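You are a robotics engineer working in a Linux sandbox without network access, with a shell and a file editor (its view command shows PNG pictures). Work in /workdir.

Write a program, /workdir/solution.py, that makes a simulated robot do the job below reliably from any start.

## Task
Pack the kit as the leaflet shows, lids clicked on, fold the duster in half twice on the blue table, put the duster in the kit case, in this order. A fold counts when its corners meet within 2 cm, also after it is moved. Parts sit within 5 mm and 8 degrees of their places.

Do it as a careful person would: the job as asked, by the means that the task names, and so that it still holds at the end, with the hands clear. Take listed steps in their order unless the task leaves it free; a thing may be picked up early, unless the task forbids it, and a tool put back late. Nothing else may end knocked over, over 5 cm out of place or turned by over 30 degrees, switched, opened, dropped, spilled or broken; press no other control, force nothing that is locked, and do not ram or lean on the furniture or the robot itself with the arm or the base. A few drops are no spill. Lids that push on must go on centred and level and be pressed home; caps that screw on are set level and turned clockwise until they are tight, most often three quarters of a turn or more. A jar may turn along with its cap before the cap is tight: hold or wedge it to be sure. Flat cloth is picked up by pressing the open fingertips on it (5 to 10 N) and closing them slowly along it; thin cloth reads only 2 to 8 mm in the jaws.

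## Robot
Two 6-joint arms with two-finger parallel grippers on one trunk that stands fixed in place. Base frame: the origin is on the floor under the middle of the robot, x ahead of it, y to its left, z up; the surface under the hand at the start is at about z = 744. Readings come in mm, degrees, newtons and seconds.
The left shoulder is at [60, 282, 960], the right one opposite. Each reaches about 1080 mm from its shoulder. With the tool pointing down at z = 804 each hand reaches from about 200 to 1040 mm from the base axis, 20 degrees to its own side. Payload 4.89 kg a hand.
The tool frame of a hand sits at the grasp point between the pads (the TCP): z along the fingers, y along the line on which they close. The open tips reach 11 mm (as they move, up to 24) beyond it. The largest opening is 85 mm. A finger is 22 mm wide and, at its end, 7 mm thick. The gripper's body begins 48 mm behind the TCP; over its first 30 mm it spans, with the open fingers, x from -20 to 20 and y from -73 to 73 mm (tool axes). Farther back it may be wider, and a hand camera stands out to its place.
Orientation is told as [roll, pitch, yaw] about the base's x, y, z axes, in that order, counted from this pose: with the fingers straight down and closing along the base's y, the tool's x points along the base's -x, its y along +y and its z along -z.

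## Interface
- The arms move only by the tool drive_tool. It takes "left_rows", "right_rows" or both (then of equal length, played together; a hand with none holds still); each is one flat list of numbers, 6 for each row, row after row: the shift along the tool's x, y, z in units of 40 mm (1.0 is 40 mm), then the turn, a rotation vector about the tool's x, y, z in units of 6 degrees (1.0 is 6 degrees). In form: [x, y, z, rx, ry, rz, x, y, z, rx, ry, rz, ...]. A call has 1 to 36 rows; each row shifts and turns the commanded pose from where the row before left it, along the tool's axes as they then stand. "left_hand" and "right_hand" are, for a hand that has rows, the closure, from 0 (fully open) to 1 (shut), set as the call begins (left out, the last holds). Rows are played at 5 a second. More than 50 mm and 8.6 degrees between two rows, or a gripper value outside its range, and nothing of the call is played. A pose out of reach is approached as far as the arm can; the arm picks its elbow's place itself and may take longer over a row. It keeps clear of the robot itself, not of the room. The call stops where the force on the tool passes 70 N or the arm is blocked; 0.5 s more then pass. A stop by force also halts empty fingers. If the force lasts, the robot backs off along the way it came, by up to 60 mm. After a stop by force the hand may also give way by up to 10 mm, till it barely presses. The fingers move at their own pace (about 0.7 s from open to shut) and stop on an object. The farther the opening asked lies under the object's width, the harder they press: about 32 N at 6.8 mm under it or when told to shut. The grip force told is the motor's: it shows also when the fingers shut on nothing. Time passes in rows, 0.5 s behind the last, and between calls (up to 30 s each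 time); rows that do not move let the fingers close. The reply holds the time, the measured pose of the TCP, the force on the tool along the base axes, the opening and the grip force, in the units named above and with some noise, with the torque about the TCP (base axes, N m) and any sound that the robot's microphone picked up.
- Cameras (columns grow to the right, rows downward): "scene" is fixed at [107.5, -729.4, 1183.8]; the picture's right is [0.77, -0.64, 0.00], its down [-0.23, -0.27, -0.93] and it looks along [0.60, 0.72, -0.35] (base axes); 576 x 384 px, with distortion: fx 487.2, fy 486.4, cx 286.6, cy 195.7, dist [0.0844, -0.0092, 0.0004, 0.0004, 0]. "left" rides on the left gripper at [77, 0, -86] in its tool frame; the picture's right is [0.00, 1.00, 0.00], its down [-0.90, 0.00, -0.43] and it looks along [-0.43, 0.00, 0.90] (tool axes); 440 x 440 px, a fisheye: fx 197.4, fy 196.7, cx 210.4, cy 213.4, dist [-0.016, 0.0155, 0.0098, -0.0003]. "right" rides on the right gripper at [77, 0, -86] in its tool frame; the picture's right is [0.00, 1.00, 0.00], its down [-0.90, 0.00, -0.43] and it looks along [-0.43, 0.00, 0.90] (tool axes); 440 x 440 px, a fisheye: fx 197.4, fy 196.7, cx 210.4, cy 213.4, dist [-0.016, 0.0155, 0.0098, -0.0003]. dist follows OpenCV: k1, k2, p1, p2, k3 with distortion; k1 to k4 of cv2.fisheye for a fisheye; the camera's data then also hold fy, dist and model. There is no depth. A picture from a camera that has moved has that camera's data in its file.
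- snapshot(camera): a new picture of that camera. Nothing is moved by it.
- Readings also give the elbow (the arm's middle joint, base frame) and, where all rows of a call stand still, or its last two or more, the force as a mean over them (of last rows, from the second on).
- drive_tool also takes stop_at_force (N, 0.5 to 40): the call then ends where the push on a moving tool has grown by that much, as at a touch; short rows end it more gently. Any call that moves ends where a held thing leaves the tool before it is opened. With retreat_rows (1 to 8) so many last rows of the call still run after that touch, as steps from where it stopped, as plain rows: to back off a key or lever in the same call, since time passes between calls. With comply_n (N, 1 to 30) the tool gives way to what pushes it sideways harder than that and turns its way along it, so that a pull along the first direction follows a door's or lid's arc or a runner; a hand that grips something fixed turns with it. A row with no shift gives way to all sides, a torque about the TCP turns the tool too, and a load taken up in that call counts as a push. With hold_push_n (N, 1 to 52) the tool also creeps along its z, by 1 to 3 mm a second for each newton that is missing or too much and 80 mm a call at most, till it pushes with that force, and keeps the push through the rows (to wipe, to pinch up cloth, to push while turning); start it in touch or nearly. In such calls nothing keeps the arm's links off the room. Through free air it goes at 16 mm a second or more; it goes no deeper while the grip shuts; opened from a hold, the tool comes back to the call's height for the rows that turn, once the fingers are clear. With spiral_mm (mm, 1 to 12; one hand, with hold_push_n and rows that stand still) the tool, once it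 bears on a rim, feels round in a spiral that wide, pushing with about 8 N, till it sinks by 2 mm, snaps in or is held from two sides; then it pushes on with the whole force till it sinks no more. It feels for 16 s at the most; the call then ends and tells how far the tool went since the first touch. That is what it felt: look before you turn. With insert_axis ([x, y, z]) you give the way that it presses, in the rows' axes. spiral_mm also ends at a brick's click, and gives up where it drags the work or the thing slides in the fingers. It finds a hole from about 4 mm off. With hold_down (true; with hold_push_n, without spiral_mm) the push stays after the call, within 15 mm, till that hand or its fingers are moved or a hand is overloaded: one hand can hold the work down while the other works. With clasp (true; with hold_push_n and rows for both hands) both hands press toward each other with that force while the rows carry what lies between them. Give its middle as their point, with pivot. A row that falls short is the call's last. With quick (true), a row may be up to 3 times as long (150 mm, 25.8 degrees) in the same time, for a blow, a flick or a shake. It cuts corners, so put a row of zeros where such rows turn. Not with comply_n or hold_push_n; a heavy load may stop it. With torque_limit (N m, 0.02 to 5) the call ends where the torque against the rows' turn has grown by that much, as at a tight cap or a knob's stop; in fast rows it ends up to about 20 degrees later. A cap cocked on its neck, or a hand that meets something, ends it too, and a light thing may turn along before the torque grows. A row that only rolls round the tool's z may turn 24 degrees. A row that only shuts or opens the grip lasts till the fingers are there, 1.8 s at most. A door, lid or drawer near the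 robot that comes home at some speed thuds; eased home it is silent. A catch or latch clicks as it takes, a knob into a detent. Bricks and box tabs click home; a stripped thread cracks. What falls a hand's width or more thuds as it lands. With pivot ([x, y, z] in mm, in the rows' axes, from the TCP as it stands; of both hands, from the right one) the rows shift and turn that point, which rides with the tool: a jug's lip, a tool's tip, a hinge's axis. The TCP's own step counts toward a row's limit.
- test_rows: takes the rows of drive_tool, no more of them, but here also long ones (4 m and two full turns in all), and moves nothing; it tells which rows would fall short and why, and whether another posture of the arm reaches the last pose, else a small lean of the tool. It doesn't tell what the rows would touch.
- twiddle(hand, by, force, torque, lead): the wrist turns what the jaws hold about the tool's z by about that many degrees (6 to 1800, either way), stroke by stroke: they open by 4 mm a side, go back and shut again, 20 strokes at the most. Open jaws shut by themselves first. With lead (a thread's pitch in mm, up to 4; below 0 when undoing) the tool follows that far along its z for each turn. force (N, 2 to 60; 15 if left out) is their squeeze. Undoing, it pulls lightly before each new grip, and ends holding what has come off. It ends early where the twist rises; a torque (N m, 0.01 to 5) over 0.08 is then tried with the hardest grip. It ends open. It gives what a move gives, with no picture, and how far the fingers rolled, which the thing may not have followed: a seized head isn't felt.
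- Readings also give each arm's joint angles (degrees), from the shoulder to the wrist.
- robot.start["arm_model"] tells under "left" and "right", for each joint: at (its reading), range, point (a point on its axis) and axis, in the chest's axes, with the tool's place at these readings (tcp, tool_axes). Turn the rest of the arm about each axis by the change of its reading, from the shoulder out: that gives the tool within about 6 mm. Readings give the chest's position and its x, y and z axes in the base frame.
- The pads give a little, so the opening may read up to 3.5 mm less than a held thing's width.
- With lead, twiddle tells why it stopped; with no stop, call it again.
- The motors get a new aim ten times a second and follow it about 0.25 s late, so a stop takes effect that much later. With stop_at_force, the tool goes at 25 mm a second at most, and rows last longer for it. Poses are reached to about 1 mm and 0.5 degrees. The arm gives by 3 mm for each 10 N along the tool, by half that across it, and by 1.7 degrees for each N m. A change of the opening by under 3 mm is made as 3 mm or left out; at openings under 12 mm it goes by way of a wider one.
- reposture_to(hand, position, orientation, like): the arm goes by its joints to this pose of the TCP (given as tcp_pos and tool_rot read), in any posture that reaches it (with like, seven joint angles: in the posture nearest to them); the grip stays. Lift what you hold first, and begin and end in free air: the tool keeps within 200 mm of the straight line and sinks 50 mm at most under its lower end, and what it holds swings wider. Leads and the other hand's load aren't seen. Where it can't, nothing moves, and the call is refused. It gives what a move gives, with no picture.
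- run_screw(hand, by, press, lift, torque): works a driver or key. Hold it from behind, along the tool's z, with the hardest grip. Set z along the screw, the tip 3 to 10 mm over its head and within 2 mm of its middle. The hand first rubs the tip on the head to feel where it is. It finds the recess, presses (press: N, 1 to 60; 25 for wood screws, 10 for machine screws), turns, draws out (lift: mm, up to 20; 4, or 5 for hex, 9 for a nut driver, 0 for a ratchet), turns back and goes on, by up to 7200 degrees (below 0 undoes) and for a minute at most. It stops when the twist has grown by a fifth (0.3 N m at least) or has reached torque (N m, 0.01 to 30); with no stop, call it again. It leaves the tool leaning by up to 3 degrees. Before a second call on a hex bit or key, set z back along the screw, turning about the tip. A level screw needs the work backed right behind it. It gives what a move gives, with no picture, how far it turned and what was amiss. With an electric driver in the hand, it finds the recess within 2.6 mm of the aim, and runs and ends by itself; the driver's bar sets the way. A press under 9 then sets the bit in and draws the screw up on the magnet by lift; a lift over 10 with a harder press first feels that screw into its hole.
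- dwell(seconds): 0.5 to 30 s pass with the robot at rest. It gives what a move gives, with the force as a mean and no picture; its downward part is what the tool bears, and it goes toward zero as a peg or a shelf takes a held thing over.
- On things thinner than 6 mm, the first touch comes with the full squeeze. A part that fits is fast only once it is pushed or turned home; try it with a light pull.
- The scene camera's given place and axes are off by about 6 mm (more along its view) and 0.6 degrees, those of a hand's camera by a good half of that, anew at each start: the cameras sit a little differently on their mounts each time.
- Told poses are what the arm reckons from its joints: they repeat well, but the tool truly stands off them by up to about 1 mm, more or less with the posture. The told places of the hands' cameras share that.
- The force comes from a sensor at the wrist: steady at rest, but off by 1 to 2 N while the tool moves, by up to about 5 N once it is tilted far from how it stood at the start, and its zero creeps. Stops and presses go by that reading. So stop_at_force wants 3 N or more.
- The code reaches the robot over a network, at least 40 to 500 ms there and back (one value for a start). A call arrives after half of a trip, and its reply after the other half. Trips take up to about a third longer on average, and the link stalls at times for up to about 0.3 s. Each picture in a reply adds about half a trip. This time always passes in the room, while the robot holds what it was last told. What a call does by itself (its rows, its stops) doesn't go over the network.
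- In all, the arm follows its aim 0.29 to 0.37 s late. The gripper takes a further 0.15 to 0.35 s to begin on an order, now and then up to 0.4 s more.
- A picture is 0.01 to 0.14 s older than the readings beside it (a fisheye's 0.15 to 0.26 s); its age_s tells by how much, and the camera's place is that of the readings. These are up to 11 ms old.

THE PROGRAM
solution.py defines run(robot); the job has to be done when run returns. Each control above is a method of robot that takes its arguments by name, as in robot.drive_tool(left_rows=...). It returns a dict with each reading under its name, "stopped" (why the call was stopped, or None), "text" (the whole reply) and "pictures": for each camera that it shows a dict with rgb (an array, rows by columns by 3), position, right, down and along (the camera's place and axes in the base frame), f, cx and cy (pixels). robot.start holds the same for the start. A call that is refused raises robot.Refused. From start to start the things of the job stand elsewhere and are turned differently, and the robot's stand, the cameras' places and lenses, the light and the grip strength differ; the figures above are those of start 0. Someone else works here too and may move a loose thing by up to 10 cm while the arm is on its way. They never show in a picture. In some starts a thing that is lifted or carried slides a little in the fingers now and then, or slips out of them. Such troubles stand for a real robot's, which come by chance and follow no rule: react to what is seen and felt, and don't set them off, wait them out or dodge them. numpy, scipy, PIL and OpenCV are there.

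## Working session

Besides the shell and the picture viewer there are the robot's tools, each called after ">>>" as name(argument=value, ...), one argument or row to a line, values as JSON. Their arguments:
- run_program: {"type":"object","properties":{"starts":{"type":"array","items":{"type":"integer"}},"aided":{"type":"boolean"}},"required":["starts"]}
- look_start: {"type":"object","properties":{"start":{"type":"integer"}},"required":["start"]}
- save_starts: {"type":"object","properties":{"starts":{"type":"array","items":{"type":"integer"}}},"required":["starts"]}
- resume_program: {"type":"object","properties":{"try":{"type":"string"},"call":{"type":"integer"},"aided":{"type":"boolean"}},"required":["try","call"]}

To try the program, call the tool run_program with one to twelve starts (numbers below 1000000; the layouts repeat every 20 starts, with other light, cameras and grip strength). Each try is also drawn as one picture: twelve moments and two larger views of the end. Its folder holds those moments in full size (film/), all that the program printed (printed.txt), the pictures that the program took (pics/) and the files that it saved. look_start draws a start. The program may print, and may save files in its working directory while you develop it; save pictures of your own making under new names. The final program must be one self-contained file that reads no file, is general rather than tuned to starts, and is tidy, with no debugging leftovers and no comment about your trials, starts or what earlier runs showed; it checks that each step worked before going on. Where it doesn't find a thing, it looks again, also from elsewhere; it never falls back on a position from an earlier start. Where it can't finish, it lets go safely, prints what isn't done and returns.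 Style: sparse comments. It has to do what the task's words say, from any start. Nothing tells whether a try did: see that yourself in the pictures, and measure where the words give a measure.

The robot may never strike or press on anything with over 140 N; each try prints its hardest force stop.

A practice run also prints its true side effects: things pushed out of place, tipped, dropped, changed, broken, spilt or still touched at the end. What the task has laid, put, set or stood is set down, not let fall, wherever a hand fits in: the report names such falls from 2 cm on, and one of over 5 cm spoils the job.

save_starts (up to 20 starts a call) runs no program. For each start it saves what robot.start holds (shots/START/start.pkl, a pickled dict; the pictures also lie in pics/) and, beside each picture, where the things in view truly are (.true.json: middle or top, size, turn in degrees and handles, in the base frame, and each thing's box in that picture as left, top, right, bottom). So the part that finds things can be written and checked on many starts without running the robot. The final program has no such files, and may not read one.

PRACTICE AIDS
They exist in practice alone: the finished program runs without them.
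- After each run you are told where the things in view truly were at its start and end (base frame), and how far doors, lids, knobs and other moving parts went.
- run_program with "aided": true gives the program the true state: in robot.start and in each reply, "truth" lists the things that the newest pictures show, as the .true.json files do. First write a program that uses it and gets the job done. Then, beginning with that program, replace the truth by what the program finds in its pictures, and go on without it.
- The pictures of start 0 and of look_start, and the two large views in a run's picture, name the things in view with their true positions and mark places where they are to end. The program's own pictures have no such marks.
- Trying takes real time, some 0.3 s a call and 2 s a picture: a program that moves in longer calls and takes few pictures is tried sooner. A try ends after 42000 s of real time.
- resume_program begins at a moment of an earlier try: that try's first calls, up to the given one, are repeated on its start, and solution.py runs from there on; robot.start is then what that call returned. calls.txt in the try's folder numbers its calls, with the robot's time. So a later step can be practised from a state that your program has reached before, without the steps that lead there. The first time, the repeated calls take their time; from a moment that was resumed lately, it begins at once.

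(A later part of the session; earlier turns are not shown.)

```bash
cd /workdir && cat dev/src/6_cloth*
```

```text
PLEAT = 42  # the opening that gathers the cloth into a pleat
Sheet = namedtuple("Sheet", "outline middle area")  # the outline runs anticlockwise, a point every 2 mm


def sheet_from(contour):
    closed = np.vstack([contour, contour[:1]])
    arc = vec(0, np.cumsum(norm(np.diff(closed, axis=0))))
    outline = np.stack([np.interp(np.arange(0, arc[-1], 2), arc, column) for column in closed.T], 1)
    moments, area = cv2.moments(outline.astype(np.float32)), cv2.contourArea(outline.astype(np.float32), True)
    return Sheet(outline[::1 if area > 0 else -1], vec(moments["m10"], moments["m01"]) / moments["m00"], abs(area))


def corner_angles(outline, reach):
    ahead, behind = (np.roll(outline, k * reach // 2, 0) - outline for k in (-1, 1))
    return (bearing(behind) - bearing(ahead)) % 360


def squareness(outline):
    """How much each point of an outline looks like one of the cloth's own corners, from 0 to 1."""
    return np.mean([ramp(abs(corner_angles(outline, reach) - 90 - 120 / reach), 12 + 240 / reach, 4)
                    for reach in (12, 20, 32, 50, 80)], 0)


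def straight_sides(outline):
    """Stretches of an outline that may be edges of the cloth: (merit, first, last), the best one first."""
    count, corners, sides = len(outline), squareness(outline), []
    peaks = (corners == ndimage.maximum_filter1d(corners, 15, mode="wrap")) & (corners > 0.1)
    ends = np.flatnonzero(peaks | (np.arange(count) % 6 == 0))
    for first, last in itertools.permutations(ends, 2):
        chord, steps = outline[last] - outline[first], (last - first) % count
        if 135 < norm(chord) < 330 and steps < 0.7 * norm(chord):
            inset = (outline[(first + np.arange(steps)) % count] - outline[first]) @ left_of(unit(chord))
            merit = corners[first] + corners[last] + norm(chord) / 200 - abs(inset).mean() / 12 + inset.min() / 25
            sides.append((merit, first, last))
    return sorted(sides, reverse=True)


def four_sides(outline):
    """Lines through an outline's four sides: the corners where they meet and the share of each that is there."""
    box = cv2.boxPoints(cv2.minAreaRect(outline.astype(np.float32))).astype(float)
    box = box[np.argsort(bearing(box - box.mean(0)))]
    normals, offsets, shares = [], [], []
    for a, b in zip(box, np.roll(box, -1, 0)):
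        along, inset = (outline - a) @ unit(b - a), (outline - a) @ left_of(unit(b - a))
        near = (inset < 35) & (along > 10) & (along < norm(b - a) - 10)
        terms = np.stack([1 - along / norm(b - a), along / norm(b - a)], 1)[near]
        lines = grid((-6, -6), (24, 24), 1).reshape(-1, 2)
        line = lines[np.exp(-((lines @ terms.T - inset[near]) / 3) ** 2).sum(1).argmax()]
        on = abs(terms @ line - inset[near]) < 4
        line = np.linalg.lstsq(terms[on], inset[near][on])[0]
        a, b = np.array([a, b]) + line[:, None] * left_of(unit(b - a))
        normals.append(left_of(unit(b - a)))
        offsets.append(normals[-1] @ a)
        shares.append(2 * on.sum() / (norm(b - a) - 20))
    corners = [np.linalg.solve([normals[i - 1], normals[i]], [offsets[i - 1], offsets[i]]) for i in range(4)]
    return np.array(corners), vec(shares)


def side_lengths(corners):
    return norm(np.roll(corners, -1, 0) - corners)


def crease(tips, first):
    """The line that mirrors the side from tips[first] on, and the one opposite, onto themselves: point and direction."""
    a, b, c, d = np.roll(tips - tips.mean(0), -first, 0) @ (1, 1j)
    return tips.mean(0), toward(np.angle(a * b + c * d, deg=True) / 2)


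def splay_for(span):
    """How far two hands with their fingertips this far apart have to lean away from each other."""
    return max(215 - span, 0) / 9.3


def level_reach(hand, pose):
    """The pose, pitched as far as the arm needs it to while both fingertips stay level; None if too far."""
    for pitch in sorted(range(-28, 29, 4), key=abs):
        pitched = pose + vec(0, 0, 0, 0, pitch * toward(pose[3]))
        if norm(pitched[4:]) < 31 and stretch_of(hand, pitched) < FULL_STRETCH - 2:
            return pitched if abs(pose[3] - heading(hand, pose)) < 160 else None
    return None


class Folder:
    """Spreads the duster, folds it and lays it in the case."""

    def __init__(self, room):
        self.room, self.rig = room, room.rig
        self.middle = room.cells[room.yellow].mean(0) if room.yellow.any() else room.on_table(300, 0)
        room.yellow[:] = False
        self.things = room.obstacles() + UP * room.z
        self.across = bearing(left_of(room.inward))
        self.held_line, self.length = None, None
        case = room.table_coordinates(self.things[room.gap_to_case(self.things) == 0])
        self.lane = max(case[:, 1].max() + 180, room.table_coordinates(vec(room.front[0] + 200, 0))[1])
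        self.margin = np.clip(760 - distance(room.packer, room.on_table(0, self.lane)), 0, 100) / 2

    def place(self, depth, sideways=0.0):
        return self.room.on_table(self.margin + depth, self.lane + sideways)

    def holds(self, hand):
        return 0.6 < self.rig.width(hand) < 16

    def gap_to_things(self, hand, pose):
        balls = arm_balls(hand, pose)
        return (cdist(balls[:, :3], self.things).min(1) - balls[:, 3]).min()

    def aside(self, hand, xy):
        """A waiting pose that leaves the other hand room to work here."""
        y = SIDE[hand] * np.clip(SIDE[hand] * xy[1] + 440, 100, 800)
        return vec(max(xy[0] - 130, 380), y, self.room.z + 220, 0, 0, 0)

    def trace_cloth(self, view):
        room = self.room
        points = at_height(grid(self.middle - 285, self.middle + 285, 1.5), room.z + 2)
        inside = room.gap_to_case(points) == 0
        points[..., 2] += inside * (TRAY_FLOOR + 3)
        row = (room.gap_to_case(points) < 15) & (abs(room.case_coordinates(points)[..., 1] / room.size - ROW) < 45)
        seen = view.sees(points)
        free = seen & (room.table_coordinates(points)[..., 0] > 2) & ~(row & (view.colour("brown", points) > 0.3))
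        yellow = largest(ndimage.binary_opening((view.colour("yellow", points) > 0.35) & free, iterations=2))
        if yellow.sum() < 2000:
            return None, False
        blue, around = pixels(cv2.GaussianBlur(view.blue, (0, 0), 0.6), view.project(points)), ndimage.binary_dilation(yellow, iterations=7)
        cloth = largest((blue < (np.median(blue[yellow]) + np.median(blue[around & ~yellow])) / 2) & around & free)
        border = max(cv2.findContours(cloth.astype(np.uint8), cv2.RETR_EXTERNAL, cv2.CHAIN_APPROX_NONE)[0], key=len)[:, 0]
        contour = ndimage.gaussian_filter1d(points[border[:, 1], border[:, 0], :2], 0.9, axis=0, mode="wrap")
        return sheet_from(contour), not (cloth & ~ndimage.binary_erosion(seen, iterations=2)).any()

    def look(self, height):
        """The duster's outline from above."""
        room, rig, sheet = self.room, self.rig, None
        for attempt in range(4):
            options = []
            for hand, turn in itertools.product(HANDS, range(-140, 141, 20)):
                yaw = heading(hand, self.middle) + turn
                pose = vec(self.middle + 85 * toward(yaw), room.z + height + 40 * attempt, yaw, 0, 0)
                options.append((max(stretch_of(hand, pose), FULL_STRETCH) + 40 * (hand != room.packer)
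                                + 99 * cramped(hand, pose) + abs(yaw - rig.pose(hand)[3]) / 20, hand, pose))
            _, hand, pose = min(options, key=lambda o: o[0])
            rig.travel({hand: pose, OTHER[hand]: self.aside(OTHER[hand], pose)}, grip=85, rest=1)
            view = rig.view(hand)
            sheet, whole = self.trace_cloth(view)
            dbg_sheet(self, view, sheet, whole)  #D
            if sheet:
                self.middle = sheet.middle
            else:
                yellow = largest(mean_seen(mosaic(room.overview(attempt), "yellow", at_height(room.cells, room.z))) > 0.4)
                self.middle = room.cells[yellow].mean(0) if yellow.any() else self.middle
            if whole:
                break
        if not sheet:
            raise Trouble("the duster is not in view")
        return sheet

    def moved(self, poses, xy, height, turn=0.0, tilt=0.0, wider=0.0):
        """The poses of the hands, moved as one; tilt points the fingers away from the robot."""
        middle = np.mean([p[:2] for p in poses.values()], 0)
        swing = spin(-tilt * left_of(self.room.inward), 0) @ spin(0, 0, turn)
        arms = {hand: spin(0, 0, turn)[:2, :2] @ (p[:2] - middle) for hand, p in poses.items()}
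        return {hand: pose_of(vec(xy + arms[hand] + unit(arms[hand]) * wider / 2, self.room.z + height),
                              swing @ frame(p)[1], p[3] + turn) for hand, p in poses.items()}

    def go(self, stations, **options):
        return self.rig.move({hand: [s[hand] for s in stations] for hand in stations[0]}, **options)

    def carry(self, stations, **options):
        touched = self.go(stations, **options)
        if not all(self.holds(hand) for hand in stations[0]):
            raise Trouble("the duster slipped from the fingers")
        return touched

    def skew(self, poses):
        """The turn that brings the two hands side by side."""
        return wrap(self.across - bearing(poses["left"][:2] - poses["right"][:2]))

    def approach(self, poses):
        middle, turn = (poses["left"][:2] + poses["right"][:2]) / 2, self.skew(poses)
        wider = max(330 - 2 * norm(poses["left"][:2] - middle), 0)
        return [self.moved(poses, middle, 60 + 110 * t, turn * t, wider=wider * t) for t in (1, 0.67, 0.33, 0)]

    def two_hand_grip(self, a, b):
        """Poses for a pinch at both points, closing across the line between them; None if there are none."""
        best, most = None, 0
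        for (left, right), more, flips in itertools.product(((a, b), (b, a)), (0, 6, 12), ((0, 0), (0, 180), (180, 0))):
            line = wrap(bearing(left - right), self.across)
            if abs(line - self.across) > 115:
                continue
            splay = (splay_for(norm(a - b)) + more) * toward(line)
            poses = {"left": level_reach("left", vec(left, self.room.z, line - 180 + flips[0], -splay)),
                     "right": level_reach("right", vec(right, self.room.z, line - flips[1], splay))}
            if any(p is None for p in poses.values()):
                continue
            for p in poses.values():
                p[:2] += 0.3 * p[4:]
            gap = min(gap_between_arms(poses), *[self.gap_to_things(hand, p) for hand, p in poses.items()])
            merit = min(gap, 30) + 40 - more - sum(flips) / 30 - abs(line - self.across) / 10
            if gap > 10 and merit > most and min(map(gap_between_arms, self.approach(poses))) > 5:
                best, most = poses, merit
        return best

    def press(self, poses, width, force):
        """Sets the fingertips on the cloth with this force; tells what the wrists then read."""
        rig, hands = self.rig, list(poses)
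        rig.move({hand: p + vec(0, 0, 16 - tip_gain(width) + 0.2 * norm(p[4:]), 0, 0, 0) for hand, p in poses.items()},
                 step=25, rest=2)
        zero = {hand: np.clip(rig.force(hand)[2], -2, 2) for hand in hands}
        for hand in hands:
            rig.shift([hand], -45 * UP, step=2.5, stop_at_force=3)
        for _ in range(4):
            rig.stay(hands, 4, hold_push_n=force + max(zero.values()))
            if all(rig.force(hand)[2] - zero[hand] > force - 1.5 for hand in hands):
                break
        return force + max(zero.values())

    def pinch(self, poses, width, thickness=0.6):
        """Presses the open fingertips on the cloth and closes them along it."""
        rig, hands = self.rig, list(poses)
        rig.stay(hands, 5, grip=0, hold_push_n=self.press(poses, width, 7))
        rig.shift(hands, UP * 14, step=7)
        dbg("WIDTH", [rig.width(hand) for hand in hands], [rig.pose(hand) - poses[hand] for hand in hands])  #D
        if min(rig.width(hand) for hand in hands) < thickness:
            self.unpinch(poses, width)
            raise Trouble("the fingers missed the duster")
        return {hand: rig.pose(hand) for hand in hands}

    def unpinch(self, poses, width, pull=None):
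        """Opens the fingers while they press on the cloth, which pulls the pinched pleat flat."""
        rig, hands = self.rig, list(poses)
        force = self.press(poses, 0, 4)
        for opening in np.linspace(0, width, 4)[1:]:
            rig.stay(hands, 3, grip=opening, hold_push_n=force)
        if pull is not None:
            rig.shift(hands, vec(pull, 0), step=6, hold_push_n=force)
        rig.shift(hands, 30 * UP, step=10)
        rig.rise(hands, self.room.z + 150)

    def release(self, hands, width=30):
        rig = self.rig
        rig.stay(hands, 3, grip=width)
        rig.move({hand: rig.pose(hand) - vec(rig.tool(hand)[1][:, 2] * 28, 0, 0, 0) for hand in hands}, step=10)
        rig.rise(hands, self.room.z + 150)

    def draw_out(self, sheet):
        """Hangs the duster from its likeliest corner and lays it out before the robot."""
        room, options = self.room, []
        corners = squareness(sheet.outline) + ramp(corner_angles(sheet.outline, 20), 170, 90) / 3
        for i in np.flatnonzero(corners == ndimage.maximum_filter1d(corners, 15, mode="wrap")):
            tip = sheet.outline[i]
            inward = unit(np.take(sheet.outline, range(i - 15, i + 16), 0, mode="wrap").mean(0) - tip)
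            for hand, askew in itertools.product(HANDS, (0, 30, -30)):
                yaw = wrap(bearing(inward) + 90 + askew, heading(hand, tip), 180)
                floor = np.interp(room.gap_to_case(tip + 35 * inward), (0, 30), (DECK * room.size, 0))
                pose = level_reach(hand, vec(tip + 35 * inward, room.z + floor, yaw, 0, 0))
                if pose is not None and room.table_coordinates(pose)[0] > 25:
                    options.append((corners[i] + (tip - sheet.middle)[1] / 500 - abs(askew) / 200 - norm(pose[4:]) / 150
                                    - distance(hand, tip) / 5000 + min(self.gap_to_things(hand, pose), 10) / 10, hand, pose))
        if not options:
            raise Trouble("the duster is out of reach")
        _, hand, pose = max(options, key=lambda o: o[0])
        dbg_plan("draw", {hand: pose})  #D
        self.rig.travel({hand: pose + vec(0, 0, 130, 0, 0, 0), OTHER[hand]: self.aside(OTHER[hand], min(
            pose[:2], self.place(135, -SIDE[hand] * 150), key=lambda p: p[1] * SIDE[hand]))}, grip=PLEAT)
        self.pinch({hand: pose}, PLEAT)
        outer = np.sign(left_of(toward(pose[3])) @ (pose[:2] - sheet.middle)) * SIDE[hand]
        yaw = wrap(self.across - 90 * outer, heading(hand, self.place(135)))
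        yaw = np.clip(yaw, *(heading(hand, self.place(135)) + vec(-140, 140)))
        way = [{hand: vec(self.place(135, 45 + sideways * SIDE[hand]), room.z + height, yaw, 0, 0)}
               for sideways, height in ((-190, 400), (-190, 370), (125, 55), (165, 18), (165, 0))]
        self.carry([{hand: pose + vec(0, 0, 200, 0, 0, 0)}, way[0]], step=30, rest=6)
        self.carry(way[1:4], step=22)
        self.unpinch(way[4], PLEAT)
        self.middle, self.held_line = self.place(135, 45), None

    def spread(self, sheet):
        """Takes the likeliest edge in both hands, pulls it taut and lays the duster down behind it."""
        room, outline, tried = self.room, sheet.outline, []
        for merit, first, last in straight_sides(outline):
            ends = outline[[first, last]]
            inward = left_of(unit(ends[1] - ends[0]))
            if len(tried) > 5:
                break
            if room.table_coordinates(ends)[:, 0].max() < 8 or any(norm(ends - t).max() < 40 for t in tried):
                continue
            if self.held_line is not None and cdist(ends, self.held_line).min(1).max() < 45:
                continue
            tried.append(ends)
            points = []
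            for along in (range(first + 8, first + 40), range(last - 8, last - 40, -1)):
                edge = np.take(outline, along, 0, mode="wrap")
                depths = [cv2.pointPolygonTest(outline.astype(np.float32), p, True) for p in edge + (PLEAT + 12) * inward]
                points.append(edge[np.minimum(depths, 8).argmax()] + (PLEAT / 2 + 10) * inward)
            poses = self.two_hand_grip(*points) if norm(points[0] - points[1]) > 95 else None
            dbg("side", merit, ends.ravel(), poses is not None)  #D
            if poses:
                dbg_plan("spread", poses)  #D
                self.held_line = ends
                self.go(self.approach(poses), grip=PLEAT)
                self.lay_out(self.pinch(poses, PLEAT), toward(bearing(inward) + self.skew(poses)) @ room.inward > 0)
                return
        self.draw_out(sheet)

    def lay_out(self, poses, toward_robot):
        middle, turn = (poses["left"][:2] + poses["right"][:2]) / 2, self.skew(poses)
        self.carry([self.moved(poses, middle + (self.place(190) - middle) * t, 80 + 250 * t ** 0.5, turn * t)
                    for t in np.linspace(0, 1, 6)], step=30)
        poses = {hand: vec(self.rig.pose(hand)[:3], wrap(self.across, poses[hand][3] + turn, 180), 0, 0) for hand in HANDS}
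        slack = 420 - norm(poses["left"][:2] - poses["right"][:2])
        self.carry([self.moved(poses, self.place(190), 330, wider=slack)], step=4, stop_at_force=4)
        poses = {hand: vec(self.rig.pose(hand)[:3], poses[hand][3:]) for hand in HANDS}
        span = norm(poses["left"][:2] - poses["right"][:2])
        for hand, pose in poses.items():
            pose[4:] = -SIDE[hand] * splay_for(span - 10) * toward(self.across)
        dbg_hang(self, "span", span)  #D
        start, end = (370, 70) if toward_robot else (10, 300)
        landing = ((0, 260), (0.28, 220)) if 240 < span < 290 else ((0, 300), (0.2, 245))
        self.carry([self.moved(poses, self.place(start), 330, wider=-8)], step=30, rest=6)
        self.carry([self.moved(poses, self.place(start + (end - start) * t), height, wider=-8)
                    for t, height in landing + ((0.9, 42), (1, 18))], step=18)
        self.unpinch(self.moved(poses, self.place(end), 0, wider=-4), PLEAT, np.sign(end - start) * 24 * self.room.inward)
        edge = end + np.sign(end - start) * 50
        self.held_line = np.linspace(self.place(edge, -170), self.place(edge, 170), 30)
        self.middle = self.place(180)

    def smooth(self, corners, curled):
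        """Sweeps curled corners open and presses them down."""
        room, rig = self.room, self.rig
        for corner in corners[curled]:
            out = unit(corner - corners.mean(0))
            hand = min(HANDS, key=lambda h: abs(distance(h, corner) - 550))
            yaw = wrap(bearing(out), heading(hand, corner), 180)
            way = [vec(corner - inset * out, room.z + height, yaw, 0, 0) for inset, height in ((75, 130), (75, 5), (14, 5))]
            rig.travel({hand: way[0], OTHER[hand]: self.aside(OTHER[hand], corner)}, grip=0)
            rig.move({hand: way[1]}, step=25)
            rig.move({hand: way[2]}, step=8)
            rig.shift([hand], -10 * UP, step=2, stop_at_force=3)
            rig.rise([hand], room.z + 150)

    def fold(self, corners, tips, second):
        """Pinches the middle line so that the halves hang together, and lays them down."""
        room = self.room
        mids, lengths = (corners + np.roll(corners, -1, 0)) / 2, side_lengths(corners)
        i = lengths[:2].argmax() if second else abs((mids[:2] - mids[2:]) @ room.inward).argmin()
        middle, along = crease(tips, i)
        reach = np.sort((mids[[i, i + 2]] - middle) @ along) + vec(14, -14)
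        poses = self.two_hand_grip(*(middle + reach[:, None] * along))
        if not poses:
            raise Trouble("the middle of the duster is out of reach")
        dbg_plan("fold", poses)  #D
        self.go(self.approach(poses), grip=50)
        poses = self.pinch(poses, 50)
        hang, turn = self.length / 2 - 25, self.skew(poses)
        self.open_side = np.sign(turn) * left_of(room.inward) + room.inward
        tilt = next((t for t in range(35, 0, -5) if not any(
            cramped(*item) for item in self.moved(poses, self.place(35), 40, turn, t).items())), 0)
        self.carry([self.moved(poses, middle, hang + 40)], step=20)
        self.carry([self.moved(poses, middle + (self.place(305) - middle) * t, hang + 40, turn * t, 20 * t)
                    for t in np.linspace(0.125, 1, 8)], step=25, rest=5)
        dbg_hang(self, "hang", hang)  #D
        self.carry([self.moved(poses, self.place(depth), height, turn, lean) for depth, height, lean in (
            (303, hang + 12, 20), (195, hang - 25, tilt), (105, 40, tilt), (70, 18, tilt), (50, 14, tilt))], step=12)
        dbg_hang(self, "laid", tilt)  #D
        self.release(HANDS, 20)
        self.middle, self.held_line = self.place(105), np.linspace(self.place(30, -170), self.place(30, 170), 30)

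    def stow(self, corners):
        """Pinches all layers next to the four corners, so that these stay together, and lays the duster in the tray."""
        room, rig, hand = self.room, self.rig, self.room.packer
        corner, tray, options = corners[(corners @ self.open_side).argmax()], room.in_case(TRAY), []
        out, half = unit(corner - corners.mean(0)), norm(corner - corners.mean(0))
        for side, way in itertools.product((90, -90), (45, 135, 225, 315)):
            ahead = toward(room.case[2] + way)
            pose = level_reach(hand, vec(corner - 55 * out, room.z + 4, wrap(bearing(out) + side, heading(hand, corner)), 0, 0))
            end = vec(tray + (half - 55 - PLEAT / 2) * ahead, room.z + TRAY_FLOOR + 4, wrap(bearing(ahead) + side, heading(hand, tray)), 0, 0)
            if pose is not None:
                options.append((min(self.gap_to_things(hand, end + vec(0, 0, 40, 0, 0, 0)), 25) + 20 * (way < 180)
                                - max(abs(end[3] - heading(hand, tray)), 140) - abs(end[3] - pose[3]) / 20, pose, ahead, end))
        if not options:
            raise Trouble("the folded duster is out of reach")
        _, pose, ahead, end = max(options, key=lambda o: o[0])
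        dbg_plan("stow", {hand: pose})  #D
        rig.travel({hand: pose + vec(0, 0, 70, 0, 0, 0), OTHER[hand]: self.aside(OTHER[hand], pose)}, grip=PLEAT + 6)
        pose = self.pinch({hand: pose}, PLEAT + 6, 4.5)[hand]
        hang = 2 * half - 55 - PLEAT / 2
        way = [end + vec(-back * ahead, height, 0, 0, 0) for back, height in ((hang, hang + 10), (hang - 45, hang - 25), (20, 35), (0, 16))]
        over = cdist(np.linspace(pose[:2], way[0][:2], 30), self.things[:, :2]).min(0) < 110
        top = max(self.things[over, 2], default=room.z) + hang + 25
        self.carry([{hand: vec(p[:2], top, p[3], 0, 0)} for p in (pose - vec(50 * out, 0, 0, 0, 0), way[0])], step=20, turn=6, rest=4)
        dbg_hang(self, "hang", hang)  #D
        self.carry([{hand: p} for p in way], step=12)
        dbg_hang(self, "laid", hang)  #D
        self.unpinch({hand: end}, PLEAT + 6, PLEAT / 2 * ahead)
        self.middle, self.held_line = tray, None

    def shape(self, sheet, folds):
        """The duster's corners if it has the shape that so many folds give, else None."""
        corners, shares = four_sides(sheet.outline)
        lengths = side_lengths(corners)
        dbg("SHAPE", folds, lengths, shares, cdist(corners, sheet.outline).min(1))  #D
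        if folds == 0:
            diagonals = norm(corners[:2] - corners[2:])
            fits = lengths.min() > 235 and np.ptp(lengths) < 14 and np.ptp(diagonals) < 20 and shares.min() > 0.7
        else:
            wanted = self.length * vec(1, 1, 3 - folds, 3 - folds) / 2
            fits = abs(np.sort(lengths) - wanted).max() < 22 and shares.min() > 0.5
        return corners if fits else None

    def put_down(self):
        """Lowers whatever the hands hold onto the table and lets go."""
        hands = [hand for hand in HANDS if self.holds(hand)]
        if hands and max(self.rig.pose(hand)[2] for hand in hands) > self.room.z + 40:
            if len(hands) == 1:
                self.rig.rise([OTHER[hands[0]]], self.room.z + 200)
                self.rig.move({OTHER[hands[0]]: self.aside(OTHER[hands[0]], self.place(200))})
            poses = {hand: self.rig.pose(hand) for hand in hands}
            self.go([self.moved(poses, self.place(200), height) for height in (400, 25)], step=30)
            self.middle = self.place(200)
        self.rig.stay(HANDS, 3, grip=50)
        self.rig.rise(HANDS, self.room.z + 150)

    def finish(self):
        folds, areas, smoothed = 0, [], False
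        for _ in range(12):
            try:
                sheet = self.look(180 if folds else 240)
                corners = self.shape(sheet, min(folds, 2))
                if folds == 3:
                    return
                if corners is None:
                    stuck = not areas or len(areas) > 3 and max(areas[-2:] + [sheet.area]) < 55000
                    folds, areas, smoothed = 0, [0] if stuck else areas + [sheet.area], False
                    self.draw_out(sheet) if stuck else self.spread(sheet)
                    continue
                gaps = cdist(corners, sheet.outline).min(1)
                if folds == 0 and gaps.max() > 8 and not smoothed:
                    self.smooth(corners, gaps > 8)
                    smoothed = True
                    continue
                if folds == 0:
                    self.length = side_lengths(corners).mean()
                    self.fold(corners, corners + unit(sheet.middle - corners) * 2 * np.clip(gaps - 4, 0, 15)[:, None], False)
                elif folds == 1:
                    self.fold(corners, corners, True)
                else:
                    self.stow(corners)
                folds += 1
            except Trouble as trouble:
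                dbg("TROUBLE", "duster", trouble)  #D
                self.put_down()
        raise Trouble("the duster is not folded and in the case")
```

```bash
cd /workdir && cat dev/src/1_base.py dev/src/3_motion.py
```

```text
"""Packs the cleaning kit, folds the duster twice and lays it in the case. Units: mm, degrees, N."""
import itertools
from collections import namedtuple

import cv2
import numpy as np
from scipy import ndimage
from scipy.optimize import linear_sum_assignment
from scipy.spatial.distance import cdist
from scipy.spatial.transform import Rotation

HANDS = ("left", "right")
SIDE = {"left": 1, "right": -1}
OTHER = {"left": "right", "right": "left"}
UP = np.array([0.0, 0.0, 1.0])
TIP = 24.6  # shut fingertips beyond the TCP
FULL_STRETCH = 811


class Trouble(Exception):
    """A step did not work."""


def vec(*parts):
    return np.concatenate([np.ravel(p) for p in parts]).astype(float)


def norm(v):
    return np.linalg.norm(v, axis=-1)


def unit(v):
    return v / (norm(v)[..., None] + 1e-12)


def toward(angle):
    a = np.radians(angle)
    return np.stack([np.cos(a), np.sin(a)], -1)


def bearing(v):
    return np.degrees(np.arctan2(v[..., 1], v[..., 0]))


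def left_of(v):
    return np.stack([-v[..., 1], v[..., 0]], -1)


def wrap(angle, around=0.0, period=360.0):
    return (angle - around + period / 2) % period - period / 2 + around


def at_height(xy, z):
    return np.concatenate([xy, np.broadcast_to(z, np.shape(xy)[:-1])[..., None]], -1)


def ramp(v, zero, one):
    return np.clip((v - zero) / (one - zero), 0, 1)


def spin(*rotvec):
    return Rotation.from_rotvec(vec(*rotvec), degrees=True).as_matrix()


def grid(low, high, step):
    axes = [np.arange(a, b + step / 2, step, dtype=float) for a, b in zip(low, high)]
    return np.stack(np.meshgrid(*axes, indexing="ij"), -1)


def largest(mask):
    labels, count = ndimage.label(mask)
    return labels == 1 + np.bincount(labels.ravel())[1:].argmax() if count else mask


class Shape:
    """A convex solid: a point or rectangle (half sizes), widened by a profile of (radius, height)."""

    def __init__(self, profile, half=(0, 0), kind="part"):
        around = toward(np.arange(3.75, 360, 7.5))
        self.points = np.vstack([at_height(np.sign(around) * half + around * r, z) for r, z in profile])
        self.half, self.height = self.points.max(0)[:2], self.points[:, 2].max()
        self.round, self.kind = not any(half), kind

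    def cloud(self, size, yaw=0, tilt=0):
        """Its points when it rests with its middle over the origin, tipped about its y by tilt."""
        points = (self.points - UP * self.height / 2) @ (spin(0, 0, yaw) @ spin(0, tilt, 0)).T * size
        return points - UP * points[:, 2].min()


# The kit at unit size; its true size is measured on the case.
DECK, WELL_FLOOR, TRAY_FLOOR, ROW = 22.3, 9.8, 4.0, 91.8
TRAY, TRAY_HALF = vec(0, -43), vec(120, 90)
CASE = Shape([(7, 0), (8.6, DECK)], (116, 128.5), "case")
JAR = Shape([(20.5, 0), (21.7, 1.5), (22.1, 28), (20.5, 36.7)])
LID = Shape([(23.5, 0), (23.5, 9.5), (22.5, 11)])
BRUSH = Shape([(1, 0), (3, 16), (3, 28.5), (1.5, 30.5)], (10.9, 32.2))
BOTTLE = Shape([(15, 0), (16.5, 1.5), (16.5, 58), (8, 75), (3.6, 86.5)])
CAP = Shape([(11.5, 0), (11.4, 20.8)])
JAR_WELL = Shape([(23.1, 0)], kind="hole")
BOTTLE_WELL = Shape([(17.55, 0)], kind="hole")
SLOT = Shape([(2, 0)], (12.8, 34.2), "hole")

# along: place in the row; seat: height of its foot when packed; hold: fingertips above its foot
Part = namedtuple("Part", "name shape colour along seat hold well on")
PARTS = {p.name: p for p in (
    Part("black jar", JAR, "black", 30.4, WELL_FLOOR, 17, JAR_WELL, None),
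    Part("brown jar", JAR, "brown", -36.2, WELL_FLOOR, 17, JAR_WELL, None),
    Part("black lid", LID, "black", 30.4, 39.5, 2.2, None, "black jar"),
    Part("brown lid", LID, "brown", -36.2, 39.5, 2.2, None, "brown jar"),
    Part("brush", BRUSH, "wood", 94.0, WELL_FLOOR, 18, SLOT, None),
    Part("bottle", BOTTLE, "bottle", -96.3, WELL_FLOOR, 30, BOTTLE_WELL, None),
    Part("cap", CAP, "white", -96.3, 80.0, 5, None, "bottle"))}
# A pose is x, y, z of the shut fingertips, the yaw, and the fingers' lean toward x and y.
def frame(pose):
    axes = spin(pose[5], -pose[4], 0) @ spin(0, 0, pose[3]) @ np.diag([-1.0, 1.0, -1.0])
    return pose[:3] - axes[:, 2] * TIP, axes


def pose_of(tip, axes, near_yaw):
    lean = unit(axes[:2, 2]) * np.degrees(np.arccos(min(1, -axes[2, 2])))
    return vec(tip, wrap(bearing(-spin(-lean[1], lean[0], 0) @ axes[:, 0]), near_yaw), lean)


def tip_gain(width):
    """How far the fingertips advance while they close from this width."""
    return TIP - 11 - 57 * (np.sqrt(1 - (width / 114 - 0.1045) ** 2) - 0.768)


def shoulder(hand):
    return vec(60, 420 * SIDE[hand], 960)


def heading(hand, xy):
    """The direction of the arm's plane with the wrist over this point."""
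    way = xy[:2] - shoulder(hand)[:2]
    return bearing(way) + SIDE[hand] * np.degrees(np.arcsin(min(1, 134 / norm(way))))


def distance(hand, xy):
    return norm(xy[..., :2] - shoulder(hand)[:2])


def wrist_joints(hand, tcp, axes):
    """The wrist's two joints and the forearm's end."""
    wrist = tcp - axes[:, 2] * 242
    across = vec(left_of(toward(heading(hand, wrist))), 0)
    inner = wrist - 100 * unit(np.cross(axes[:, 2], across))
    return wrist, inner, inner + SIDE[hand] * 134 * across


def stretch_of(hand, pose):
    """The distance that upper arm and forearm have to span."""
    return norm(wrist_joints(hand, *frame(pose))[2] - shoulder(hand))


def cramped(hand, pose):
    """Whether the wrist comes too near the trunk."""
    return stretch_of(hand, pose) < 200 or wrist_joints(hand, *frame(pose))[1][0] < 190


def arm_balls(hand, pose):
    """Hand, camera and forearm as balls: x, y, z and radius."""
    tcp, axes = frame(pose)
    joints = wrist_joints(hand, tcp, axes)
    span = joints[2] - shoulder(hand)
    elbow = joints[2] - span / 2 + UP * np.sqrt(max(408 ** 2 - span @ span / 4, 0))
    hand_balls = np.array([(0, 12, 8, 14), (0, -12, 8, 14), (0, 28, -38, 22), (0, -28, -38, 22), (0, 35, -78, 32),
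                           (0, -35, -78, 32), (80, 0, -92, 28), (0, 0, -130, 42), (0, 0, -185, 45)])
    return np.vstack([np.c_[tcp + hand_balls[:, :3] @ axes.T, hand_balls[:, 3]], at_height(np.array(joints), 60),
                      at_height(np.linspace(joints[2], elbow, 7), 50)])


def gap_between_arms(poses):
    a, b = (arm_balls(hand, within_reach(hand, pose)) for hand, pose in poses.items())
    return (cdist(a[:, :3], b[:, :3]) - a[:, 3:] - b[:, 3]).min()


def within_reach(hand, pose):
    """The pose, leaning outward as far as the arm needs it to."""
    pose = vec(pose)
    for _ in range(6):
        missing = stretch_of(hand, pose) - FULL_STRETCH
        if missing < 0.1:
            break
        pose[4:] += toward(heading(hand, pose)) * min(missing / 5, 8)
    return pose


def hand_boxes(width):
    """The gripper and its camera as boxes in the tool's frame."""
    half, end = width / 2, TIP - tip_gain(width)
    return [(vec(-11, half - 1, -15), vec(11, half + 9, end)), (vec(-11, -half - 9, -15), vec(11, 1 - half, end)),
            (vec(-14, half - 2, -30), vec(14, half + 24, end - 12)),
            (vec(-14, -half - 24, -30), vec(14, 2 - half, end - 12)), (vec(-45, -80, -100), vec(25, 80, -24))]


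class Rig:
    """The two hands and their cameras."""

    def __init__(self, robot):
        self.robot, self.now = robot, robot.start
        self.cameras = {hand: Camera() for hand in HANDS}

    def tool(self, hand):
        turn = Rotation.from_euler("xyz", self.now[hand + "_tool_rot"], degrees=True).as_matrix()
        return vec(self.now[hand + "_tcp_pos"]), turn @ np.diag([-1.0, 1.0, -1.0])

    def pose(self, hand):
        tcp, axes = self.tool(hand)
        return pose_of(tcp + axes[:, 2] * TIP, axes, heading(hand, tcp - axes[:, 2] * 242))

    def width(self, hand):
        return self.now[hand + "_gripper_width"]

    def force(self, hand):
        return vec(self.now.get(hand + "_mean force", self.now[hand + "_force"]))

    def view(self, hand, picture=None, held=()):
        picture = picture or self.robot.snapshot(camera=hand)["pictures"][hand]
        return View(picture, self.cameras[hand], self.tool(hand), hand_boxes(self.width(hand)) + list(held))

    def play(self, rows, grip=None, **options):
        """Plays the rows; tells whether a touch that was asked for ended them."""
        if grip is not None:
            options.update({hand + "_hand": float(np.clip(1 - grip / 85, 0, 1)) for hand in rows})
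        for first in range(0, len(next(iter(rows.values()))), 36):
            part = {hand + "_rows": np.ravel(r[first:first + 36]).tolist() for hand, r in rows.items()}
            self.now = self.robot.drive_tool(**part, **options)
            if self.now["stopped"]:
                if "as was asked" not in self.now["text"] and "spiral_mm" not in options:
                    raise Trouble(self.now["stopped"])
                return True
        return False

    def stay(self, hands, count, **options):
        self.play({hand: np.zeros((count, 6)) for hand in hands}, **options)

    def move(self, ways, step=45, turn=8, rest=0, **options):
        """Moves each hand through its poses, the hands in step with each other."""
        ways = {hand: np.vstack([self.pose(hand), way]) for hand, way in ways.items()}
        legs = np.diff(np.array(list(ways.values())), axis=1)
        counts = np.ceil(np.maximum(norm(legs[..., :3]) / step, norm(legs[..., 3:]) / turn).max(0) + 1e-6)
        for slower in (1, 1.3, 2, 4):
            times = vec(0, *[i + np.arange(1, n + 1) / n for i, n in enumerate(np.ceil(counts * slower))])
            rows = {}
            for hand, way in ways.items():
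                poses = np.array([np.interp(times, range(len(way)), column) for column in way.T]).T
                frames = [frame(poses[0])] + [frame(within_reach(hand, p)) for p in poses[1:]]
                frames += frames[-1:] * rest
                rows[hand] = np.array([vec((q - p) @ a / 40, Rotation.from_matrix(a.T @ b).as_rotvec(degrees=True) / 6)
                                       for (p, a), (q, b) in zip(frames, frames[1:])])
            if all(norm(r[:, :3]).max() < 1.24 and norm(r[:, 3:]).max() < 1.42 for r in rows.values()):
                break
        touched = self.play(rows, **options)
        if not touched and any(norm(self.pose(hand)[:3] - way[-1, :3]) > 30 for hand, way in ways.items()):
            raise Trouble("a hand did not get where it was sent")
        return touched

    def travel(self, ways, **options):
        """Moves the empty hands together or, if the arms are in each other's way, in turn."""
        for hands in (HANDS, ["right"], ["left"]):
            try:
                self.move({hand: ways[hand] for hand in hands}, **options)
                if hands == HANDS:
                    return
            except Trouble:
                continue
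        self.move(ways, **options)

    def shift(self, hands, by, **options):
        return self.move({hand: self.pose(hand) + vec(by, 0, 0, 0) for hand in hands}, **options)

    def rise(self, hands, z, **options):
        """Straight up to at least this height."""
        poses = {hand: self.pose(hand) for hand in hands}
        self.move({hand: vec(p[:2], max(p[2], z), p[3:]) for hand, p in poses.items()}, **options)
```

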